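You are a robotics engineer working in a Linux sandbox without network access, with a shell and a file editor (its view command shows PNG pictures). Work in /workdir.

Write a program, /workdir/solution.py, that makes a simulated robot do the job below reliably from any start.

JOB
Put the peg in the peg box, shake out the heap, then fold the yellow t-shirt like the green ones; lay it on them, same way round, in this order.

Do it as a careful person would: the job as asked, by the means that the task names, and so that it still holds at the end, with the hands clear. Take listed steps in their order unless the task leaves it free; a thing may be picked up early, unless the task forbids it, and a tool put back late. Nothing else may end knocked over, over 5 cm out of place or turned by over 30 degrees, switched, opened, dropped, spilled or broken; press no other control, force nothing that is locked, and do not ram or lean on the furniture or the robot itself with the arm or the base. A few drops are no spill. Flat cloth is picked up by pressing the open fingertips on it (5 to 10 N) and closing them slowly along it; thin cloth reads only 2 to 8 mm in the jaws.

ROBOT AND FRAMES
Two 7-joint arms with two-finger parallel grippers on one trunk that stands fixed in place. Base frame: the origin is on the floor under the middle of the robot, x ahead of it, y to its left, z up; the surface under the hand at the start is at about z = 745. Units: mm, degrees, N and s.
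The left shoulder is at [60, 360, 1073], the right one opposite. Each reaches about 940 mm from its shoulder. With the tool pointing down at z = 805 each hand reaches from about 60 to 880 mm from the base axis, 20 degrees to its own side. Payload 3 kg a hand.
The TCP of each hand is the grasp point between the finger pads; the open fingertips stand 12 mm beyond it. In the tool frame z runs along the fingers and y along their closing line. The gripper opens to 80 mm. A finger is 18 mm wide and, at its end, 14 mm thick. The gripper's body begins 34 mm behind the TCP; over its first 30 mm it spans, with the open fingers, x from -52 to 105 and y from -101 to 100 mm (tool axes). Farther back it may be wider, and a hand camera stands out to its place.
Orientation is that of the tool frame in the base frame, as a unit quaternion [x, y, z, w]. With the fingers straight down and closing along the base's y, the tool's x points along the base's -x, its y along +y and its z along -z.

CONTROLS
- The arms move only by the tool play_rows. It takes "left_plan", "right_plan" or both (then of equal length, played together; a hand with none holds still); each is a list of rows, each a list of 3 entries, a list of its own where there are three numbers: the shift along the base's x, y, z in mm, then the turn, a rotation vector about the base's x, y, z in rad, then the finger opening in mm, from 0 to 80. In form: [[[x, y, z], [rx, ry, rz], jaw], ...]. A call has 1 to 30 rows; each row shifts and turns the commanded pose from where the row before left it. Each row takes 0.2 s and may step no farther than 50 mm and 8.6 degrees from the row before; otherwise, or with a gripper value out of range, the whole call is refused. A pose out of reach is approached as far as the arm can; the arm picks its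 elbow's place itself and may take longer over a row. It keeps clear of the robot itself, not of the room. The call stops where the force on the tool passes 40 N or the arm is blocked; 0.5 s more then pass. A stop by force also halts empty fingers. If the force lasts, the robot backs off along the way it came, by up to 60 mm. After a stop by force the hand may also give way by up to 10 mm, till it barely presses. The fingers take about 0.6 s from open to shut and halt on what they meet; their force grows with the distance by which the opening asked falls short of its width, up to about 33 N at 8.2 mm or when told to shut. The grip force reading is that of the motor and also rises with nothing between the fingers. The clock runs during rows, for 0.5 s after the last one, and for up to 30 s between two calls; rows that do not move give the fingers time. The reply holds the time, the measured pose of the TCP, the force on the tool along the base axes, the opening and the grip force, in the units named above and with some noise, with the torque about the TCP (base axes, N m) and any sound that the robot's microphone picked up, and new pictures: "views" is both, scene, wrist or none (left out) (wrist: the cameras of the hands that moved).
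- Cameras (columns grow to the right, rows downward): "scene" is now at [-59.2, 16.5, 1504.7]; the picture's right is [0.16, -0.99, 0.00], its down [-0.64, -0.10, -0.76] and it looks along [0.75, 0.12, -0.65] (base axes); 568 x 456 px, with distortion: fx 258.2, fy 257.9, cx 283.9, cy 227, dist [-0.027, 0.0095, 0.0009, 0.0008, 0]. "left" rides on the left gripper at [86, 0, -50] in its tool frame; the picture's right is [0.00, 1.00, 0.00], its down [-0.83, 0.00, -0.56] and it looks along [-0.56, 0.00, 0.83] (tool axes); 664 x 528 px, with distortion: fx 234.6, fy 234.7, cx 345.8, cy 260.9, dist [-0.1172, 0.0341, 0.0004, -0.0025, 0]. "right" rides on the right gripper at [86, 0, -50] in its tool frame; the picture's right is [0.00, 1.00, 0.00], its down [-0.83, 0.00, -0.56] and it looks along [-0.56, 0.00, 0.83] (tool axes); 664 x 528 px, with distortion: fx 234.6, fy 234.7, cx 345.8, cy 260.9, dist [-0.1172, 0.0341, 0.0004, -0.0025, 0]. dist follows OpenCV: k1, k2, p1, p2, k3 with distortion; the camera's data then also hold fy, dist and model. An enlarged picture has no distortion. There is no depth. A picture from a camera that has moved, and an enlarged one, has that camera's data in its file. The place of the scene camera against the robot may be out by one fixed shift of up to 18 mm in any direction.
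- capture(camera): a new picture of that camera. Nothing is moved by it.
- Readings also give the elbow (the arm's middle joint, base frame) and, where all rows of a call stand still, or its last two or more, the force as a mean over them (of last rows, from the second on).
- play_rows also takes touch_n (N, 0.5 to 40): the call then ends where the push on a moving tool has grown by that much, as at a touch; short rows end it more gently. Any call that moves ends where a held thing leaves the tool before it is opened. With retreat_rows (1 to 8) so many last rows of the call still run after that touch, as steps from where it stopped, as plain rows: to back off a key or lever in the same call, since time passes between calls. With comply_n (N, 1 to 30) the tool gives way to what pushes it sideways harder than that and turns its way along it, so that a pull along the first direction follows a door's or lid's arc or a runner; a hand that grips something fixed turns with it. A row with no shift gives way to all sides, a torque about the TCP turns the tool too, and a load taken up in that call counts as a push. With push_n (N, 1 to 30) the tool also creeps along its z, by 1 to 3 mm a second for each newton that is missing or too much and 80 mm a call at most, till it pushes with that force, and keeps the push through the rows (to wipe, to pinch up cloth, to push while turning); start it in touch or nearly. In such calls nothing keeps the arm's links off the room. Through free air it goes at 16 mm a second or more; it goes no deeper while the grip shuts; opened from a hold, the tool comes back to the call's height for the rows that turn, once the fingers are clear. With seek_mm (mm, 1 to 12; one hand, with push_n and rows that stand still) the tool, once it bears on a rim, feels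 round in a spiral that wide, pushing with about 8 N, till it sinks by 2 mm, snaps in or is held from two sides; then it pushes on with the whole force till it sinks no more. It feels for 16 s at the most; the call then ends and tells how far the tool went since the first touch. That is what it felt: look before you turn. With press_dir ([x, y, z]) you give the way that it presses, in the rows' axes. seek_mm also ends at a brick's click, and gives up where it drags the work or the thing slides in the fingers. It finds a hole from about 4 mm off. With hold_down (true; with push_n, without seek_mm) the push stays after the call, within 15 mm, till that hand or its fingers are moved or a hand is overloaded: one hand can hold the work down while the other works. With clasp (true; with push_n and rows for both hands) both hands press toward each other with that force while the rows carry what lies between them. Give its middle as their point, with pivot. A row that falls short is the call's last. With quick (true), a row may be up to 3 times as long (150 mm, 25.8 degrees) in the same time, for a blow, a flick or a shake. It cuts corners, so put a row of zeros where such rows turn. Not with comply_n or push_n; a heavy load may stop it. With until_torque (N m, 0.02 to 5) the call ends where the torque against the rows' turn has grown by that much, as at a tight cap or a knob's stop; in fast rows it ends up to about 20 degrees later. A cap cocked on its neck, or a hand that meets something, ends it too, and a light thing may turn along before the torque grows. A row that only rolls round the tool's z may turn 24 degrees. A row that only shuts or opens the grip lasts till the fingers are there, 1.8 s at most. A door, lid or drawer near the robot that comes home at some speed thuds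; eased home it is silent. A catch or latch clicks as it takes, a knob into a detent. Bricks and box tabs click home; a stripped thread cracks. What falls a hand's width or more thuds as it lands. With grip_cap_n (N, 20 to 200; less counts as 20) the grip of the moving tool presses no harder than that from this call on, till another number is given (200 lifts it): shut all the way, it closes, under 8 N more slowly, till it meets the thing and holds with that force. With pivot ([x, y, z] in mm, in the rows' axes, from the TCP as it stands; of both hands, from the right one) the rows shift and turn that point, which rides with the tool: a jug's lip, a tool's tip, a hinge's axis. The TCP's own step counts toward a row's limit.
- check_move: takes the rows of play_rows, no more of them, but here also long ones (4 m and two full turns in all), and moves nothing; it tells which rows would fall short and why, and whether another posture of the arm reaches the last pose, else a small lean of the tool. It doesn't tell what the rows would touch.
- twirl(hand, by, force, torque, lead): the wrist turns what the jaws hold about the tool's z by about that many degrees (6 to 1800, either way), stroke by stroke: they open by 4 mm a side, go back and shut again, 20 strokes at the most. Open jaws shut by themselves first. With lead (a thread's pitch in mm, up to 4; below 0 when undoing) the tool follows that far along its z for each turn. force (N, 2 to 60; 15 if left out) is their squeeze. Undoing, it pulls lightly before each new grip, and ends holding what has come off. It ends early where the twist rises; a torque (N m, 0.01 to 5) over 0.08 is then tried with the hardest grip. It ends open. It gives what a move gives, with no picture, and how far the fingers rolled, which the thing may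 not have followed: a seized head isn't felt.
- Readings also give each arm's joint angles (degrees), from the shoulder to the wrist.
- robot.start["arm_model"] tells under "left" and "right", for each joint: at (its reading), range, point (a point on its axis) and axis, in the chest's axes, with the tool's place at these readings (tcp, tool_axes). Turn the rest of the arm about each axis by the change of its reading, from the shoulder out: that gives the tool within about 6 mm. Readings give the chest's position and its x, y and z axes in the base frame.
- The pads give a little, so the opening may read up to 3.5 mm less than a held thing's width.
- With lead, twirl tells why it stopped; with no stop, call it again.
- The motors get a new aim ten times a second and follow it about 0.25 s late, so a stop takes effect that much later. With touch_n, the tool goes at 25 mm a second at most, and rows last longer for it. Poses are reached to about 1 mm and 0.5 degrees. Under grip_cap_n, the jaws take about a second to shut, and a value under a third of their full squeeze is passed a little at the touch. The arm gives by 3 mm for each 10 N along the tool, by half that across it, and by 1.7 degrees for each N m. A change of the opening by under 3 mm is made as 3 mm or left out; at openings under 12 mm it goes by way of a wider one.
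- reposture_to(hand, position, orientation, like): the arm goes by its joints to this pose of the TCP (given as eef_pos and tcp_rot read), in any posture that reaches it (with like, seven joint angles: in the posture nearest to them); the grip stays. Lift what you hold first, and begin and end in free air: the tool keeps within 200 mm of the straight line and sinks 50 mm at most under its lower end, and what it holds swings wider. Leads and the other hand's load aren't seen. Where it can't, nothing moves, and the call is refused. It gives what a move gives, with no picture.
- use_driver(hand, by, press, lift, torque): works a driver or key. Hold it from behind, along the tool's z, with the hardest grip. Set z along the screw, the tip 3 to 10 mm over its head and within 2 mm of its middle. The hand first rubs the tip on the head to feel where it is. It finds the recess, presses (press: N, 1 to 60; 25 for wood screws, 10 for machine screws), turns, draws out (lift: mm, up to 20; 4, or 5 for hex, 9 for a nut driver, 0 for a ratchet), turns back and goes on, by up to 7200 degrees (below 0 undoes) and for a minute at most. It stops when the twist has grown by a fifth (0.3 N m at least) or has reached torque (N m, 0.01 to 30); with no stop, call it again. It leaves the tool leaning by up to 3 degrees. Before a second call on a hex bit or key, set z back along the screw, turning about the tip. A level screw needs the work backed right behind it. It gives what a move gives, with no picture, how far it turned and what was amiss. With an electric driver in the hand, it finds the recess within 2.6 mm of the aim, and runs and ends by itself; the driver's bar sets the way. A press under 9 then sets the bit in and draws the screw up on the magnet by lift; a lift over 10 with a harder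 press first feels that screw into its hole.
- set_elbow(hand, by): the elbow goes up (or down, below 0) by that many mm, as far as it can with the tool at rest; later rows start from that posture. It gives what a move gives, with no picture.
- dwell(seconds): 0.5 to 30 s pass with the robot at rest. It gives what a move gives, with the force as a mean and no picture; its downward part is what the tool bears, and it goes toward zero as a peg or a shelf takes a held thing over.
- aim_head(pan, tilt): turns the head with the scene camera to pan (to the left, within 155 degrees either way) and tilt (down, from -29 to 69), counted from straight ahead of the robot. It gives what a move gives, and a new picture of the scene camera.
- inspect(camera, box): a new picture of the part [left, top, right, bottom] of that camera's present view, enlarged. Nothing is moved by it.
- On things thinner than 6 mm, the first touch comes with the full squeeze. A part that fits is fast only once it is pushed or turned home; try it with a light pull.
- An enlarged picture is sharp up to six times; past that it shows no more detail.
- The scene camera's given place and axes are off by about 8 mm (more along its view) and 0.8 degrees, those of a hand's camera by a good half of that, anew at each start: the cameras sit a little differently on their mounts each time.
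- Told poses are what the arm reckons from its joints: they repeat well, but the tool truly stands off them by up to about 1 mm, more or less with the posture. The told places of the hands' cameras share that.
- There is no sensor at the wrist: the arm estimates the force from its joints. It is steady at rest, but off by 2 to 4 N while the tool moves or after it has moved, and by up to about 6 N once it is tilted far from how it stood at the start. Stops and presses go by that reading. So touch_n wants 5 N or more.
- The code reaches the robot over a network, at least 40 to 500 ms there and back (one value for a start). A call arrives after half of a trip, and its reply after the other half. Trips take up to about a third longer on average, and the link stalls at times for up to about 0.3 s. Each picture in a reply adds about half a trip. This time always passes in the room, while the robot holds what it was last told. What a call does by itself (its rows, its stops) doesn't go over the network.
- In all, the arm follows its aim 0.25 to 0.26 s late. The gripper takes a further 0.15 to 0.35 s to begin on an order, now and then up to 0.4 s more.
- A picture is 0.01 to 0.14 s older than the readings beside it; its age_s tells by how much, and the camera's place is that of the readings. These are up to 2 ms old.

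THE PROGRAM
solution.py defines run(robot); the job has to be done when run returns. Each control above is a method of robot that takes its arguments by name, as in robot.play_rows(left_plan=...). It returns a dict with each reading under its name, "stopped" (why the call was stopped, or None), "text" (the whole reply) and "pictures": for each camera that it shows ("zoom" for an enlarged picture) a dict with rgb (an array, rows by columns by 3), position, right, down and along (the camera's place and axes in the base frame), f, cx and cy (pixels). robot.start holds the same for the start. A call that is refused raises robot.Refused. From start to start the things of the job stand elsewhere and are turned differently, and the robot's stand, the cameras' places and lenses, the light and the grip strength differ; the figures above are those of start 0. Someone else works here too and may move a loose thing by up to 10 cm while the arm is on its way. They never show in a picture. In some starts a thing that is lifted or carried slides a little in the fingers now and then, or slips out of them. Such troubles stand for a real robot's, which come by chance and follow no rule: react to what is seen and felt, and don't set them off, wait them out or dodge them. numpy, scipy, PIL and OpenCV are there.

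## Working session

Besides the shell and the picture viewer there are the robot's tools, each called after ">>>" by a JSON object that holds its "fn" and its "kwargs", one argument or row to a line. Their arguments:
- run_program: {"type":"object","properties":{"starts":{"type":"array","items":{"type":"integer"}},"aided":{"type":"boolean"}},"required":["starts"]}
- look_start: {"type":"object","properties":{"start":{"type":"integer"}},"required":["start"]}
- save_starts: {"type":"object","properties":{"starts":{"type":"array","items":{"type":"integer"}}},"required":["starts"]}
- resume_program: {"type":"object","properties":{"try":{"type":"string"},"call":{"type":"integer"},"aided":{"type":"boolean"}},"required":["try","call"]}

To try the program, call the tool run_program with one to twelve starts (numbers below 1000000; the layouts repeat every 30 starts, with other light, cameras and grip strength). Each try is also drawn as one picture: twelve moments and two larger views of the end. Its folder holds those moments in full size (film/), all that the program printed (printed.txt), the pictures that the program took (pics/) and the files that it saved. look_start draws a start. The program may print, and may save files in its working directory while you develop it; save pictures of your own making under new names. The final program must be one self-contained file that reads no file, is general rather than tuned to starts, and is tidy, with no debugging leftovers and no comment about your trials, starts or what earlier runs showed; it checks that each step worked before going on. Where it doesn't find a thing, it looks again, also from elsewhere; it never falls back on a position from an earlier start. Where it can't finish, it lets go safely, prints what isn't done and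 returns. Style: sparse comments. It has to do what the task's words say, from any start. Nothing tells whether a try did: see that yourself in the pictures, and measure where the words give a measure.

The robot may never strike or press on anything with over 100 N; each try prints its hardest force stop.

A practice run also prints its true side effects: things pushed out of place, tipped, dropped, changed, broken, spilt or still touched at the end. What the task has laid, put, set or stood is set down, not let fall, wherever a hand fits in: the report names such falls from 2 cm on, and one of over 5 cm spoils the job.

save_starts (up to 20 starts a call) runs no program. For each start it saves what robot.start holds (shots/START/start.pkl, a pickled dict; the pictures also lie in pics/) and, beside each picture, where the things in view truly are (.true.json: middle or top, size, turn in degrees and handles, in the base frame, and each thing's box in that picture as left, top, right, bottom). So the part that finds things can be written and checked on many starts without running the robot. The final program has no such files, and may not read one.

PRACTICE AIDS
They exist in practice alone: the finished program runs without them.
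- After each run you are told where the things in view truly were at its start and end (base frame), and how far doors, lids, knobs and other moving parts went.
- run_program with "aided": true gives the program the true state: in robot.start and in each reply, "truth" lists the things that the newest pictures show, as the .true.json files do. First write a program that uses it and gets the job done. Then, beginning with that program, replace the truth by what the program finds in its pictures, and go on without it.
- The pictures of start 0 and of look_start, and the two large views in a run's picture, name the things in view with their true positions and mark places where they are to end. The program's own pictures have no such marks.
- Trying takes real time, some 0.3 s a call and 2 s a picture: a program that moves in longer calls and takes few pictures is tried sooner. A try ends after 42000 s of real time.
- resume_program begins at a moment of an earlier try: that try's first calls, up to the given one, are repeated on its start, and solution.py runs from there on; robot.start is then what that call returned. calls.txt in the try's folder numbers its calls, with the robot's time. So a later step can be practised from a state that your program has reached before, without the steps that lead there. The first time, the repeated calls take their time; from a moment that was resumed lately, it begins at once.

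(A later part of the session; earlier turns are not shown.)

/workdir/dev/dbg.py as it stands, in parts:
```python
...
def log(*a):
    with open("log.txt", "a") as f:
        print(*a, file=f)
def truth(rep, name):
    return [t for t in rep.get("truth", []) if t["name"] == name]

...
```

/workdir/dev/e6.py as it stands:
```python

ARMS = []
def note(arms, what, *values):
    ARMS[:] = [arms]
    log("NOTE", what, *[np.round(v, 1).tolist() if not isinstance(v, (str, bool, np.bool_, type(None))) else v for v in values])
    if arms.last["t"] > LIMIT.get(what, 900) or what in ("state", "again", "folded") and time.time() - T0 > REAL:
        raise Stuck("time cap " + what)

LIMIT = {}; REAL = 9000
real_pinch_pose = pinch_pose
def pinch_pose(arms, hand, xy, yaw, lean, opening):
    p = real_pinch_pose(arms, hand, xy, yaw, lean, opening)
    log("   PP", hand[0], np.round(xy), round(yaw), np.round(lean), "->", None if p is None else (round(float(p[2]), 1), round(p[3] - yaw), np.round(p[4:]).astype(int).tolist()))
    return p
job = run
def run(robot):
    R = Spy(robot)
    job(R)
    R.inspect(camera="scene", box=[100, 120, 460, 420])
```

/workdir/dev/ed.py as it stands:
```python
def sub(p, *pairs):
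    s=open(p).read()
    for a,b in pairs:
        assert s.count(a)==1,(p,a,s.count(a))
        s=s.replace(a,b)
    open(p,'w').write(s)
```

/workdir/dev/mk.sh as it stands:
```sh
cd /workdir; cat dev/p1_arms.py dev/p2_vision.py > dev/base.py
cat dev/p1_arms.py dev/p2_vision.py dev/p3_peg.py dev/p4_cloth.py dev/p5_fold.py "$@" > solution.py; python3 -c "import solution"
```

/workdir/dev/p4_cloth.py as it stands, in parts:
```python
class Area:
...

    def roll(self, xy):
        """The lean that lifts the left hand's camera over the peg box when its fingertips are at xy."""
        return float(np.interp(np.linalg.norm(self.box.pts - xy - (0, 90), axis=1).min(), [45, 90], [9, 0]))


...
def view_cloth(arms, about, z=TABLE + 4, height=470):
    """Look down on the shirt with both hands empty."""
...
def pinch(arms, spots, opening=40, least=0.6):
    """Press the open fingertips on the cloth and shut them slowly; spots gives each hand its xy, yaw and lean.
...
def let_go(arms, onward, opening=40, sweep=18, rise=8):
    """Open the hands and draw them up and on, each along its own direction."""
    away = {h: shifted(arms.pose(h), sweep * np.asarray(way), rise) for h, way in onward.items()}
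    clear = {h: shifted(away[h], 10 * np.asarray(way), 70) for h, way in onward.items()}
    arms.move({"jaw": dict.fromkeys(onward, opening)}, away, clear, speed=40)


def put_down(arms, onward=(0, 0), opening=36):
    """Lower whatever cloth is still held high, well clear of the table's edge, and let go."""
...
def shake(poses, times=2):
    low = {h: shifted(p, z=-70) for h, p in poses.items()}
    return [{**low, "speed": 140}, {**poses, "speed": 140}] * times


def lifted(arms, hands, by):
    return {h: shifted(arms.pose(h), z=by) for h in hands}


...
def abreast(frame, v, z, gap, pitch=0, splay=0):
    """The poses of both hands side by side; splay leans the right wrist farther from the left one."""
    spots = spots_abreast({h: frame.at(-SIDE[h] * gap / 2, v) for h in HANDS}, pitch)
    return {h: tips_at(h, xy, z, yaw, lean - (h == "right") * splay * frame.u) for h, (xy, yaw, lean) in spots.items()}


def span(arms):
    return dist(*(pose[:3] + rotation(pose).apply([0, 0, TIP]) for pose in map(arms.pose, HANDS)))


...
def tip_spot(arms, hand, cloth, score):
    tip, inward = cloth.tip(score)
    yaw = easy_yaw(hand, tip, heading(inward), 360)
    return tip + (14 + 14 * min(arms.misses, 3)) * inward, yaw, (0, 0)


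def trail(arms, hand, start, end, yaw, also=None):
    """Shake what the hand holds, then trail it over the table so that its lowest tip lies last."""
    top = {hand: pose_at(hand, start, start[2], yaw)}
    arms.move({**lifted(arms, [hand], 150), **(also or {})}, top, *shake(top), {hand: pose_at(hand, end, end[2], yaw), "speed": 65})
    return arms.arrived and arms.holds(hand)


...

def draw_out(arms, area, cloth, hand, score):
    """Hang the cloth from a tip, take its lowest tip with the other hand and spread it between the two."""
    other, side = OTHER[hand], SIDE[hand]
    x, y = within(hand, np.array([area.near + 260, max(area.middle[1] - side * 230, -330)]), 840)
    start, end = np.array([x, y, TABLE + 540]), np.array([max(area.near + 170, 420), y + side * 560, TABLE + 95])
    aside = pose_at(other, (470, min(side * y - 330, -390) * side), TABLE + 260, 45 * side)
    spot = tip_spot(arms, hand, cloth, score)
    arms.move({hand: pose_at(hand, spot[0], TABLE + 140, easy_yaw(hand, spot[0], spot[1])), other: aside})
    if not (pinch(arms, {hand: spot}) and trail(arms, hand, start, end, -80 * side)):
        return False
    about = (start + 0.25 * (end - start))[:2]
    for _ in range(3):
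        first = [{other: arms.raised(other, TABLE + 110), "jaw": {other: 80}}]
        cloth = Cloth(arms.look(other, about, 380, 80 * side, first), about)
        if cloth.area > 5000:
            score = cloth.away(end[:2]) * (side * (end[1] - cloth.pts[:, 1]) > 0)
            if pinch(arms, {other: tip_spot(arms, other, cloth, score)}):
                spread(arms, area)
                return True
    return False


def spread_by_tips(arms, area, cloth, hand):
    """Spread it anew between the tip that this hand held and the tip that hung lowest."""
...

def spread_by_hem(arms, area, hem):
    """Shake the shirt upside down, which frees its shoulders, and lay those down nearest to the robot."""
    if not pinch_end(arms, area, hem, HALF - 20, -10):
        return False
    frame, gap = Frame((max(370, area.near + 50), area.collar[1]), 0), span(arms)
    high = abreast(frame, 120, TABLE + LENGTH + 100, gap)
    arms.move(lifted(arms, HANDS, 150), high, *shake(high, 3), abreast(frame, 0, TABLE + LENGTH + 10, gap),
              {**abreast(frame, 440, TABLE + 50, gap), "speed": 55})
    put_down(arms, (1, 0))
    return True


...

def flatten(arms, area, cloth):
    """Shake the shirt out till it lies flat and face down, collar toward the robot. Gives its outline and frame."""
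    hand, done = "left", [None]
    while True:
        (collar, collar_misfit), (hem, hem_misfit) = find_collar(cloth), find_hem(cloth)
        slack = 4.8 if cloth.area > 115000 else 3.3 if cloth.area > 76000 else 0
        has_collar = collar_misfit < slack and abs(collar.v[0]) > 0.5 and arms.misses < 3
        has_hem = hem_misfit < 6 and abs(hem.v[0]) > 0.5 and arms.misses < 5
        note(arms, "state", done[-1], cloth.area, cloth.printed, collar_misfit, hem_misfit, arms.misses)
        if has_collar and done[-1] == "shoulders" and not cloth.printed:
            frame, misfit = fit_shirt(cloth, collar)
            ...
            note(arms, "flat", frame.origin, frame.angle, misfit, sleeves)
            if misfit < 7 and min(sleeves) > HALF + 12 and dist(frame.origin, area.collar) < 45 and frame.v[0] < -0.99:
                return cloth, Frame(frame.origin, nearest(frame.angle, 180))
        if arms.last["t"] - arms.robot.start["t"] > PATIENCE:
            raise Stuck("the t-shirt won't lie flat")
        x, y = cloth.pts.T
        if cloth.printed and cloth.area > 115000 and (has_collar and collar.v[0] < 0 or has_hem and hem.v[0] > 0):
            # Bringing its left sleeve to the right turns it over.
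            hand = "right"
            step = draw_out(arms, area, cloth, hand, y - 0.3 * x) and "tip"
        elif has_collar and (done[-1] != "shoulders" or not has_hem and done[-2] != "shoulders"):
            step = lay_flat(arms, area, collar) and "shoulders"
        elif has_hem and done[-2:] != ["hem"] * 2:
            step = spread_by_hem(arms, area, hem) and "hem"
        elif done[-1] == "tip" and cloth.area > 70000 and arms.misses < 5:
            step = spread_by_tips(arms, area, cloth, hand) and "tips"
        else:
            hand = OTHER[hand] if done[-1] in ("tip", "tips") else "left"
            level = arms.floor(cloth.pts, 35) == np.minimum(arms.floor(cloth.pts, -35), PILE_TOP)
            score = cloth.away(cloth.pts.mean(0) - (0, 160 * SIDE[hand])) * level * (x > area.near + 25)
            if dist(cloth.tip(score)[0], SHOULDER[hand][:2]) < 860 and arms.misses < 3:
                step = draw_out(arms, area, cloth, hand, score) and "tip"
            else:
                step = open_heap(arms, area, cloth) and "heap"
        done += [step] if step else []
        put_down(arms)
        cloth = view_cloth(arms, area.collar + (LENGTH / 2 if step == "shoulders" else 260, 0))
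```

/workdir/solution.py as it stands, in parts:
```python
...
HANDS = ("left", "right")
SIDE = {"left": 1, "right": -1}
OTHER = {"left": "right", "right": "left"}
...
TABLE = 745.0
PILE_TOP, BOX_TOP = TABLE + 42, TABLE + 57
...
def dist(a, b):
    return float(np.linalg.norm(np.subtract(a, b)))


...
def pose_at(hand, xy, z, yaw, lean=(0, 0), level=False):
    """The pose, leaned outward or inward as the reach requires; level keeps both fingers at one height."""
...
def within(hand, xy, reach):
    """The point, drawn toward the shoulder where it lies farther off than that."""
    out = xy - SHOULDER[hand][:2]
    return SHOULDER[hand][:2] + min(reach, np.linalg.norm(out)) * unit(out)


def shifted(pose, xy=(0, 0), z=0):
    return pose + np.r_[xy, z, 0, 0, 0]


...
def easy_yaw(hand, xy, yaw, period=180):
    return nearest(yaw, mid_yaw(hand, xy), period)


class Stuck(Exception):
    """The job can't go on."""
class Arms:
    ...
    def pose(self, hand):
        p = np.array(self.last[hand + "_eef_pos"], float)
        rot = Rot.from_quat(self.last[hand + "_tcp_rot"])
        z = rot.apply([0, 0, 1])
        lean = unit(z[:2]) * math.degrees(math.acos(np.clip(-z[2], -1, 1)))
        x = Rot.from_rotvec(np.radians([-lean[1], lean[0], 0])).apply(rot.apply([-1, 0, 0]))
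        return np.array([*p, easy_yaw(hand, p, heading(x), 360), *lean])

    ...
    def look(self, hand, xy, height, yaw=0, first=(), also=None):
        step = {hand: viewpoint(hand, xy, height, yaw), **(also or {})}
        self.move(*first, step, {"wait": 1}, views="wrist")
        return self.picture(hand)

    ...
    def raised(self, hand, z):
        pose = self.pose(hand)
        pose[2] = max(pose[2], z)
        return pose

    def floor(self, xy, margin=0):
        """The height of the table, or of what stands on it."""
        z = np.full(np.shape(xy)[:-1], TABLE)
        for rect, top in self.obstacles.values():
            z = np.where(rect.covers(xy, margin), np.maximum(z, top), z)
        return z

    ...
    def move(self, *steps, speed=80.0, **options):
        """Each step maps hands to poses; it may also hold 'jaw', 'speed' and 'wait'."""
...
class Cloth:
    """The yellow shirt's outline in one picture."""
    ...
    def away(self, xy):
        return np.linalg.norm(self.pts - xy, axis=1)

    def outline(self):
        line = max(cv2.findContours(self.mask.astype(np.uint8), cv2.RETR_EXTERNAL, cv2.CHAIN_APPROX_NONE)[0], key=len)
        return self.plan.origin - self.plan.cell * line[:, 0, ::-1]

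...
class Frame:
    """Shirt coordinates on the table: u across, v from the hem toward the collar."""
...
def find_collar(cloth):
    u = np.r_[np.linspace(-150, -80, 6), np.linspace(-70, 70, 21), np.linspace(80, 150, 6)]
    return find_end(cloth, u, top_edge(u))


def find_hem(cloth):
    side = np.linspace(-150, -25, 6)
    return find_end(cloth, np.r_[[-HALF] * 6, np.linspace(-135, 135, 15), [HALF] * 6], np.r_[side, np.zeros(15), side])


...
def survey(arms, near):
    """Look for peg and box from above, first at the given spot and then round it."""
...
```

```bash
cd /workdir; mkdir -p dev/keep030; cp dev/p[1-5]_*.py dev/keep030/; python3 - <<'E'
s=open("dev/p4_cloth.py").read()
old=s[s.index("def draw_out"):s.index("def spread_by_hem")]
oldflat=s[s.index("def flatten"):]
new='''def aside(area, hand):
    """Out of the way of the other hand's trail."""
    return pose_at(hand, (470, SIDE[hand] * max(SIDE[hand] * area.trail(OTHER[hand])[0][1] + 330, 390)), TABLE + 260, -45 * SIDE[hand])


def take_lowest(arms, area, hand):
    """Let the cloth hang from this hand, trail it, and take its lowest tip with the other."""
    other, side = OTHER[hand], SIDE[hand]
    start, end = area.trail(hand)
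    if not trail(arms, hand, start, end, -80 * side):
        return False
    about = (start + 0.25 * (end - start))[:2]
    for _ in range(3):
        first = [{other: arms.raised(other, TABLE + 110), "jaw": {other: 80}}]
        cloth = Cloth(arms.look(other, about, 380, 80 * side, first), about)
        if cloth.area > 5000:
            score = cloth.away(end[:2]) * (side * (end[1] - cloth.pts[:, 1]) > 0)
            if pinch(arms, {other: tip_spot(arms, other, cloth, score)}):
                return True
    return False


def draw_out(arms, area, cloth, hand, score):
    """From one tip, go hand over hand to the lowest tip till two far corners are held, and spread the cloth between them.
    Gives the hand that took hold last."""
    spot = tip_spot(arms, hand, cloth, score)
    arms.move({hand: pose_at(hand, spot[0], TABLE + 140, easy_yaw(hand, spot[0], spot[1])), OTHER[hand]: aside(area, OTHER[hand])})
    if not pinch(arms, {hand: spot}):
        return None
    for turn in range(4):
        if turn:
            let_go(arms, {OTHER[hand]: (0, -SIDE[hand])})
            arms.move({OTHER[hand]: aside(area, OTHER[hand])})
        if not take_lowest(arms, area, hand):
            return None
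        hand = OTHER[hand]
        note(arms, "span", hand, span(arms))
        if span(arms) > 435:
            break
    spread(arms, area)
    return hand


'''
s=s.replace(old,new)
s=s.replace('''    def roll(self, xy):''','''    def trail(self, hand):
        """Where a hand shakes the cloth, and where it then trails it to."""
        x, y = within(hand, np.array([self.near + 260, max(self.middle[1] - SIDE[hand] * 230, -330)]), 840)
        return np.array([x, y, TABLE + 540]), np.array([max(self.near + 170, 420), y + SIDE[hand] * 560, TABLE + 95])

    def roll(self, xy):''')
open("dev/p4_cloth.py","w").write(s)
open("dev/old030.py","w").write((old+oldflat).replace("draw_out","draw_out_old").replace("def flatten","def flatten_old"))
E
PYTHONPATH=dev python3 - <<'E'
from ed import sub
sub("dev/p4_cloth.py",
('''            hand = "right"
            step = draw_out(arms, area, cloth, hand, y - 0.3 * x) and "tip"
''','''            step = draw_out(arms, area, cloth, "right", y - 0.3 * x)
'''),
('''        elif done[-1] == "tip" and cloth.area > 70000 and arms.misses < 5:
            step = spread_by_tips(arms, area, cloth, hand) and "tips"
''',''),
('''            hand = OTHER[hand] if done[-1] in ("tip", "tips") else "left"
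''','''            # The tip that hung lowest is a true corner, and the best to begin with.
            hand = done[-1] if done[-1] in HANDS else "left"
'''),
('''draw_out(arms, area, cloth, hand, score) and "tip"''','''draw_out(arms, area, cloth, hand, score)'''),
('''    hand, done = "left", [None]''','''    done = [None]'''))
E
cat > dev/e8.py <<'E'

VAR = [0]
def spread(arms, area):
    frame, gap = Frame((max(400, area.near + 60), max(area.middle[1], area.collar[1] - 30)), 0), span(arms)
    a, b = ((0, 0), (-40, 35))[VAR[0]]
    high = abreast(frame, a, TABLE + 385, gap)
    arms.move(lifted(arms, HANDS, 90), high, *shake(high, 3), abreast(frame, b, TABLE + 305, gap),
              {**abreast(frame, 330, TABLE + 20, gap), "speed": 60})
    put_down(arms, (1, 0))

def trial(arms, area, cloth):
    rng = np.random.default_rng(int(cloth.area)); k = int(rng.integers(2)); step = None; good = True
    while True:
        c, h = find_collar(cloth)[1], find_hem(cloth)[1]
        note(arms, "state", step, cloth.area, cloth.printed, c, h, arms.misses)
        if arms.last["t"] > 290: raise Stuck("done")
        good = step is None or h < 6 or c < 3.3 and cloth.area > 76000
        k += 1; VAR[0] = k % 2
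        if good:
            line = cloth.outline(); line = line[(line[:, 0] < 720) & (line[:, 0] > 400) & (arms.floor(line, 70) == TABLE)]
            p = line[rng.integers(len(line))]; hand = "left" if p[1] > cloth.pts[:, 1].mean() else "right"
            score = -cloth.away(p)
        else:
            hand = step
            level = arms.floor(cloth.pts, 35) == np.minimum(arms.floor(cloth.pts, -35), PILE_TOP)
            score = cloth.away(cloth.pts.mean(0) - (0, 160 * SIDE[hand])) * level * (cloth.pts[:, 0] > area.near + 25)
        log("NOTE trial", "random" if good else "follow", hand, "var", VAR[0])
        step = draw_out(arms, area, cloth, hand, score)
        put_down(arms)
        cloth = view_cloth(arms, area.collar + (260, 0))

def quick_peg(arms, near):
    box = survey(arms, near)[1]
    arms.move({"left": shifted(arms.pose("left"), z=10), "jaw": {"left": 80}}, views="wrist")
    return box
run6 = run
def run(robot):
    global flatten, stow_peg, REAL
    c = max(truth(robot.start, "folded green t-shirt"), key=lambda t: t["centre"][2])["centre"][:2]
    if dist(c, (405, 186)) < 8:
        flatten = flatten_old; LIMIT.update(state=330, folded=0)
    else:
        flatten, stow_peg = trial, quick_peg
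    run6(robot)
E
sh dev/mk.sh dev/old030.py dev/dbg.py dev/e6.py dev/e8.py; sed -n '/^def flatten(/,/^def fold_side/p' solution.py; cat dev/mock.py | head -60; cat dev/fake.py
```

```text
def flatten(arms, area, cloth):
    """Shake the shirt out till it lies flat and face down, collar toward the robot. Gives its outline and frame."""
    done = [None]
    while True:
        (collar, collar_misfit), (hem, hem_misfit) = find_collar(cloth), find_hem(cloth)
        slack = 4.8 if cloth.area > 115000 else 3.3 if cloth.area > 76000 else 0
        has_collar = collar_misfit < slack and abs(collar.v[0]) > 0.5 and arms.misses < 3
        has_hem = hem_misfit < 6 and abs(hem.v[0]) > 0.5 and arms.misses < 5
        note(arms, "state", done[-1], cloth.area, cloth.printed, collar_misfit, hem_misfit, arms.misses)
        if has_collar and done[-1] == "shoulders" and not cloth.printed:
            frame, misfit = fit_shirt(cloth, collar)
            sleeves = [abs(frame.local(sleeve_tip(cloth, frame, s))[0]) for s in (1, -1)]
            note(arms, "flat", frame.origin, frame.angle, misfit, sleeves)
            if misfit < 7 and min(sleeves) > HALF + 12 and dist(frame.origin, area.collar) < 45 and frame.v[0] < -0.99:
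                return cloth, Frame(frame.origin, nearest(frame.angle, 180))
        if arms.last["t"] - arms.robot.start["t"] > PATIENCE:
            raise Stuck("the t-shirt won't lie flat")
        x, y = cloth.pts.T
        if cloth.printed and cloth.area > 115000 and (has_collar and collar.v[0] < 0 or has_hem and hem.v[0] > 0):
            # Bringing its left sleeve to the right turns it over.
            step = draw_out(arms, area, cloth, "right", y - 0.3 * x)
        elif has_collar and (done[-1] != "shoulders" or not has_hem and done[-2] != "shoulders"):
            step = lay_flat(arms, area, collar) and "shoulders"
        elif has_hem and done[-2:] != ["hem"] * 2:
            step = spread_by_hem(arms, area, hem) and "hem"
        else:
            # The tip that hung lowest is a true corner, and the best to begin with.
            hand = done[-1] if done[-1] in HANDS else "left"
            level = arms.floor(cloth.pts, 35) == np.minimum(arms.floor(cloth.pts, -35), PILE_TOP)
            score = cloth.away(cloth.pts.mean(0) - (0, 160 * SIDE[hand])) * level * (x > area.near + 25)
            if dist(cloth.tip(score)[0], SHOULDER[hand][:2]) < 860 and arms.misses < 3:
                step = draw_out(arms, area, cloth, hand, score)
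            else:
                step = open_heap(arms, area, cloth) and "heap"
        done += [step] if step else []
        put_down(arms)
        cloth = view_cloth(arms, area.collar + (LENGTH / 2 if step == "shoulders" else 260, 0))


def fold_side(arms, cloth, frame, side, half, pull):
"""Smoke test: static pictures, ideal arms."""
import sys, pickle, json, importlib.util, numpy as np, copy
from scipy.spatial.transform import Rotation as Rot
class Refused(Exception): pass
class Mock:
    Refused=Refused
    def __init__(s,k,M):
        s.M=M; s.start=pickle.load(open(f'/workdir/shots/{k}/start.pkl','rb')); T={}
        for c in ['scene','left','right']:
            for t in json.load(open(f'/workdir/shots/{k}/pics/000_{c}.true.json'))['things']: T.setdefault(t['name'],t)
        s.start['truth']=list(T.values()); s.s=dict(s.start); s.s['pictures']=dict(s.s['pictures'],zoom=s.s['pictures']['scene']); s.s['text']=''
    def play_rows(s,quick=False,views=None,**kw):
        for h in('left','right'):
            P=kw.get(h+'_plan')
            if P is None: continue
            assert 1<=len(P)<=30; json.dumps(P)
            p=np.array(s.s[h+'_eef_pos']); q=Rot.from_quat(s.s[h+'_tcp_rot'])
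            for d,w,j in P:
                assert np.linalg.norm(d)<=(150 if quick else 50) and np.degrees(np.linalg.norm(w))<=(25.8 if quick else 8.6) and 0<=j<=80,(d,w,j)
                assert not(quick and 'push_n' in kw)
                p=p+d; q=Rot.from_rotvec(w)*q
                z=q.apply([0,0,1]); e=p-207*z-s.M.SHOULDER[h]; st=np.linalg.norm(e-88*s.M.unit(e-(e@z)*z))
                if not 215<st<712: s.M.log('   REACH',h,p,round(st))
            s.s[h+'_eef_pos']=p.round(1).tolist(); s.s[h+'_tcp_rot']=q.as_quat().tolist(); s.s[h+'_opening']=max(j,4); n=len(P)
        s.s['pictures']=dict(s.s['pictures'])
        for h in('left','right'):
            q=Rot.from_quat(s.s[h+'_tcp_rot'])
            s.s['pictures'][h]=dict(s.s['pictures'][h],position=s.s[h+'_eef_pos']+q.apply([86,0,-50]),right=q.apply([0,1,0]),down=q.apply([-.828,0,-.561]),along=q.apply([-.561,0,.828]))
        s.s['t']=round(s.s['t']+n*.2+.8,1)
        return dict(s.s)
    def capture(s,**k): return dict(s.s)
    inspect=aim_head=reposture_to=capture
if __name__=='__main__':
    spec=importlib.util.spec_from_file_location('sol','/workdir/solution.py'); M=importlib.util.module_from_spec(spec); spec.loader.exec_module(M)
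    for k in sys.argv[1:]:
        m=Mock(int(k),M); M.run(m); print('END',k,m.s['t'])

class Fake:
    """Paints a scripted paper shirt into the wrist pictures, to exercise the motions."""
    def __init__(s, robot, stage):
        s.r = robot; s.start = robot.start; s.Refused = robot.Refused; s.stage = stage
        s.g = truth(robot.start, "folded green t-shirt")
        p = find_pile(dict(robot.start["pictures"]["scene"], tint=(.2, .37)))
        s.g = Frame(s.g[0]["centre"][:2], s.g[0]["yaw"] + 90) if s.g else Frame(p.centre, heading(p.axis))
        s.corner = table_corner(dict(robot.start["pictures"]["scene"], tint=(.2, .37)))
        G = np.mgrid[-260:260:2., -430:4:2.].reshape(2, -1).T; a = np.abs(G[:, 0])
        s.flat = G[(G[:, 1] < top_edge(a)) & (G[:, 1] > -423) & ((a < 158) | (G[:, 1] > -170) & (G[:, 1] + 97 > (a - 250) * 1.6))]
        c = np.array(truth(robot.start, "yellow t-shirt")[0]["centre"][:2])
        s.P = c + (G + [0, 200])[np.linalg.norm(G + [0, 200], axis=1) < 90]
        s.jaw = dict.fromkeys(HANDS, 80); s.grab = {}; s.drop = {}; s.far = 0
    def strip(s, a, way, n):
        f = Frame(a, heading(way)); G = np.mgrid[-50:50:2., 0:n:2.].reshape(2, -1).T; G = G[np.abs(G[:, 0]) < n - G[:, 1]]
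        s.P = f.at(G[:, 0], G[:, 1])
    def place(s, P, a, b):
        l, r = s.drop["left"], s.drop["right"]
        u, v = Frame((a + b) / 2, heading(a - b)).local(P)
        s.P = Frame((l + r) / 2, heading(l - r)).at(u, v)
    def fold(s, P, o, n):
        d = (P - o) @ n
        return P - 2 * np.outer(np.maximum(d, 0), n)
    def released(s):
        if s.stage == 0: s.strip(s.drop["right"], (0, 1), 300)
        elif s.stage == 1:
            a, b = np.array([-150., -415]), np.array([208., -150])
            n = unit(a - b); s.place(s.fold(s.flat, a, np.array([-n[1], n[0]])), b, a)
        elif s.stage == 2:
            u = HALF; s.place(s.flat, np.array([u, top_edge(u) - 10]), np.array([-u, top_edge(u) - 10]))
        elif s.stage < 5:
            h = "right"; n = np.array({3: (0, 1), 4: (0, -1)}[s.stage], float)
            pull = max(0, max((p - s.grab[h]) @ n for p in s.path[h]) + 17); pull *= pull > 18
            s.P = s.fold(s.P + pull * n, (s.grab[h] + pull * n + s.drop[h]) / 2 - (12 - 7 * (pull > 0)) * n, n)
        elif s.stage == 5:
            s.P = s.fold(s.P, np.array([s.P[:, 0].max() - 212, 0]), np.array([-1., 0]))
        else:
            s.P = s.g.at(*Frame(Rect(s.P, 2).centre, 0).local(s.P))
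        s.stage += 1
    def paint(s, pic):
        im = np.zeros_like(pic["rgb"]); im[:] = (60, 70, 55)
        def poly(P, z, col):
            P = np.concatenate([np.linspace(a, b, 30) for a, b in zip(P, np.roll(P, -1, 0))])
            cv2.fillPoly(im, [project(pic, np.c_[P, np.full(len(P), z)]).clip(-3000, 3000).astype(np.int32)], col)
        H, W = im.shape[:2]; K = np.array([[pic["f"], 0, pic["cx"]], [0, pic["fy"], pic["cy"]], [0, 0, 1]])
        if not hasattr(s, "rays"):
            s.rays = cv2.undistortPoints(np.mgrid[:H, :W][::-1].reshape(2, -1).T.astype(float)[:, None], K, np.array(pic["dist"]))[:, 0]
        d = np.outer(s.rays[:, 0], pic["right"]) + np.outer(s.rays[:, 1], pic["down"]) + pic["along"]
        on = lambda z: (np.array(pic["position"]) + d * ((z - pic["position"][2]) / np.minimum(d[:, 2:], -1e-3)))[:, :2]
        px = im.reshape(-1, 3); w = on(745) - s.corner
        px[(w > 0).all(1) & (w < (800, 1200)).all(1)] = (190, 152, 103)
        u, v = s.g.local(on(775)); px[(abs(u) < 90) & (abs(v) < 108)] = (60, 120, 70); px[(abs(u) < 30) & (abs(v + 50) < 20)] = (210, 210, 200)
        m = np.zeros((700, 1000), np.uint8); ij = ((s.P + (0, 1000)) / 2).round().astype(int).clip(0, (699, 999)); m[ij[:, 0], ij[:, 1]] = 1
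        m = ndi.binary_closing(m, np.ones((3, 3))); ij = ((on(749) + (0, 1000)) / 2).round().astype(int).clip(0, (699, 999))
        if s.stage > 6: ij = ((on(797) + (0, 1000)) / 2).round().astype(int).clip(0, (699, 999))
        px[m[ij[:, 0], ij[:, 1]]] = (200, 165, 55)
        if s.stage > 5: px[np.linalg.norm(on(749) - s.P.mean(0), axis=1) < 30] = (210, 210, 200)
        return dict(pic, rgb=px.reshape(im.shape))
    def __getattr__(s, name):
        def call(**kw):
            before = getattr(s, "rep", s.start)
            rep = dict(getattr(s.r, name)(**kw))
            if "left_eef_pos" not in rep or name in ("capture", "inspect"): return rep
            s.rep = rep
            for h in HANDS:
                tip = (rep[h + "_eef_pos"] + Rot.from_quat(rep[h + "_tcp_rot"]).apply([0, 0, 12]))[:2]
                old = (before[h + "_eef_pos"] + Rot.from_quat(before[h + "_tcp_rot"]).apply([0, 0, 12]))[:2]
                if h + "_plan" in kw:
                    j = kw[h + "_plan"][-1][2]
                    if j == 0 and s.jaw[h] > 0: s.grab[h] = tip; s.__dict__.setdefault("path", {})[h] = [tip]
                    elif j == 0: s.path[h] += list(old + np.cumsum([r[0][:2] for r in kw[h + "_plan"]], 0))
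                    opened = j > 0 and s.jaw[h] == 0
                    s.jaw[h] = j
                    if opened:
                        s.drop[h] = old
                        if min(s.jaw.values()) > 0: s.released()
                if s.jaw[h] == 0: rep[h + "_opening"] = 3.0
            if s.stage == 1 and kw.get("views") and s.jaw["left"] == 0: s.strip(np.array(rep["left_eef_pos"][:2]), (90, -560), 470)
            if s.stage == 5 and kw.get("views") and s.jaw["left"] == 0: s.P = s.P + (min(0, rep["left_eef_pos"][0] + 175 - s.P[:, 0].max()), 0)
            rep["pictures"] = {c: s.paint(p) if c in HANDS else p for c, p in rep.get("pictures", {}).items()} if kw.get("views") else {}
            return rep
        if name in ("rep", "rays", "path"): raise AttributeError(name)
        return call

mount_error = lambda *a: np.zeros(3)
def stow_peg(arms, near):
    box = find_box(arms.picture("left")) or find_box(arms.last["pictures"]["scene"])
    arms.look("left", near, 330)
    return box
real_run = run
def run(robot):
    real_run(Fake(robot, 0))
```

```bash
cd /workdir; sh dev/mk.sh dev/old030.py dev/dbg.py dev/e6.py dev/e8.py; cat dev/fake.py >> solution.py; cd out; rm -f log.txt; timeout 500 python3 ../dev/mock.py 0 2>&1 | tail -7; grep -E "NOTE" log.txt | head -20; grep -c REACH log.txt; cd ..; sh dev/mk.sh dev/old030.py dev/dbg.py dev/e6.py dev/e8.py
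```

```text
Not done: put the peg in its box, shake out the heap, fold the t-shirt, lay it on the green ones (the peg or its box can't be seen).
END 0 9.4
0
```

```bash
cd /workdir; cat dev/fake.py >> solution.py; echo "quick_peg = stow_peg" >> solution.py; cd out; rm -f log.txt; timeout 500 python3 ../dev/mock.py 0 2>&1 | tail -7; grep -E "NOTE" log.txt | head -20; grep -c REACH log.txt; cd ..; sh dev/mk.sh dev/old030.py dev/dbg.py dev/e6.py dev/e8.py
```

```text
                   ~~~~~~~^^^^^^^^^^^^^^^^^^^
  File "/workdir/solution.py", line 1240, in trial
    p = line[rng.integers(len(line))]; hand = "left" if p[1] > cloth.pts[:, 1].mean() else "right"
             ~~~~~~~~~~~~^^^^^^^^^^^
  File "numpy/random/_generator.pyx", line 677, in numpy.random._generator.Generator.integers
  File "numpy/random/_bounded_integers.pyx", line 1334, in numpy.random._bounded_integers._rand_int64
ValueError: high <= 0
NOTE area 288.0 306.0 [590.0, -51.0] [315, -55] [444.0, 469.1] 183.0 218.8
NOTE state None 27968.0 False 6.9 21.2 0
NOTE trial random left var 1
NOTE span right 460.3
NOTE state right 105384.0 False 0.6 12.9 0
NOTE trial random right var 0
NOTE span left 656.2
NOTE state left 104948.0 False 0.7 0.4 0
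NOTE trial random right var 1
NOTE state None 89108.0 False 0.8 1.4 3
NOTE trial random left var 0
NOTE state None 89108.0 False 0.8 1.4 4
NOTE trial random right var 1
NOTE state None 59220.0 False 5.3 5.1 3
NOTE trial random right var 0
NOTE state None 20640.0 False 2.1 2.3 3
2
```

```bash
cd /workdir; PYTHONPATH=dev python3 - <<'E'
from ed import sub
sub("dev/e8.py",('line = line[(line[:, 0] < 720) & (line[:, 0] > 400) & (arms.floor(line, 70) == TABLE)]','ok = (line[:, 0] < 720) & (line[:, 0] > 400) & (arms.floor(line, 70) == TABLE); line = line[ok] if ok.any() else line'))
E
sh dev/mk.sh dev/old030.py dev/dbg.py dev/e6.py dev/e8.py; grep -c Fake solution.py
```

```text
0
```

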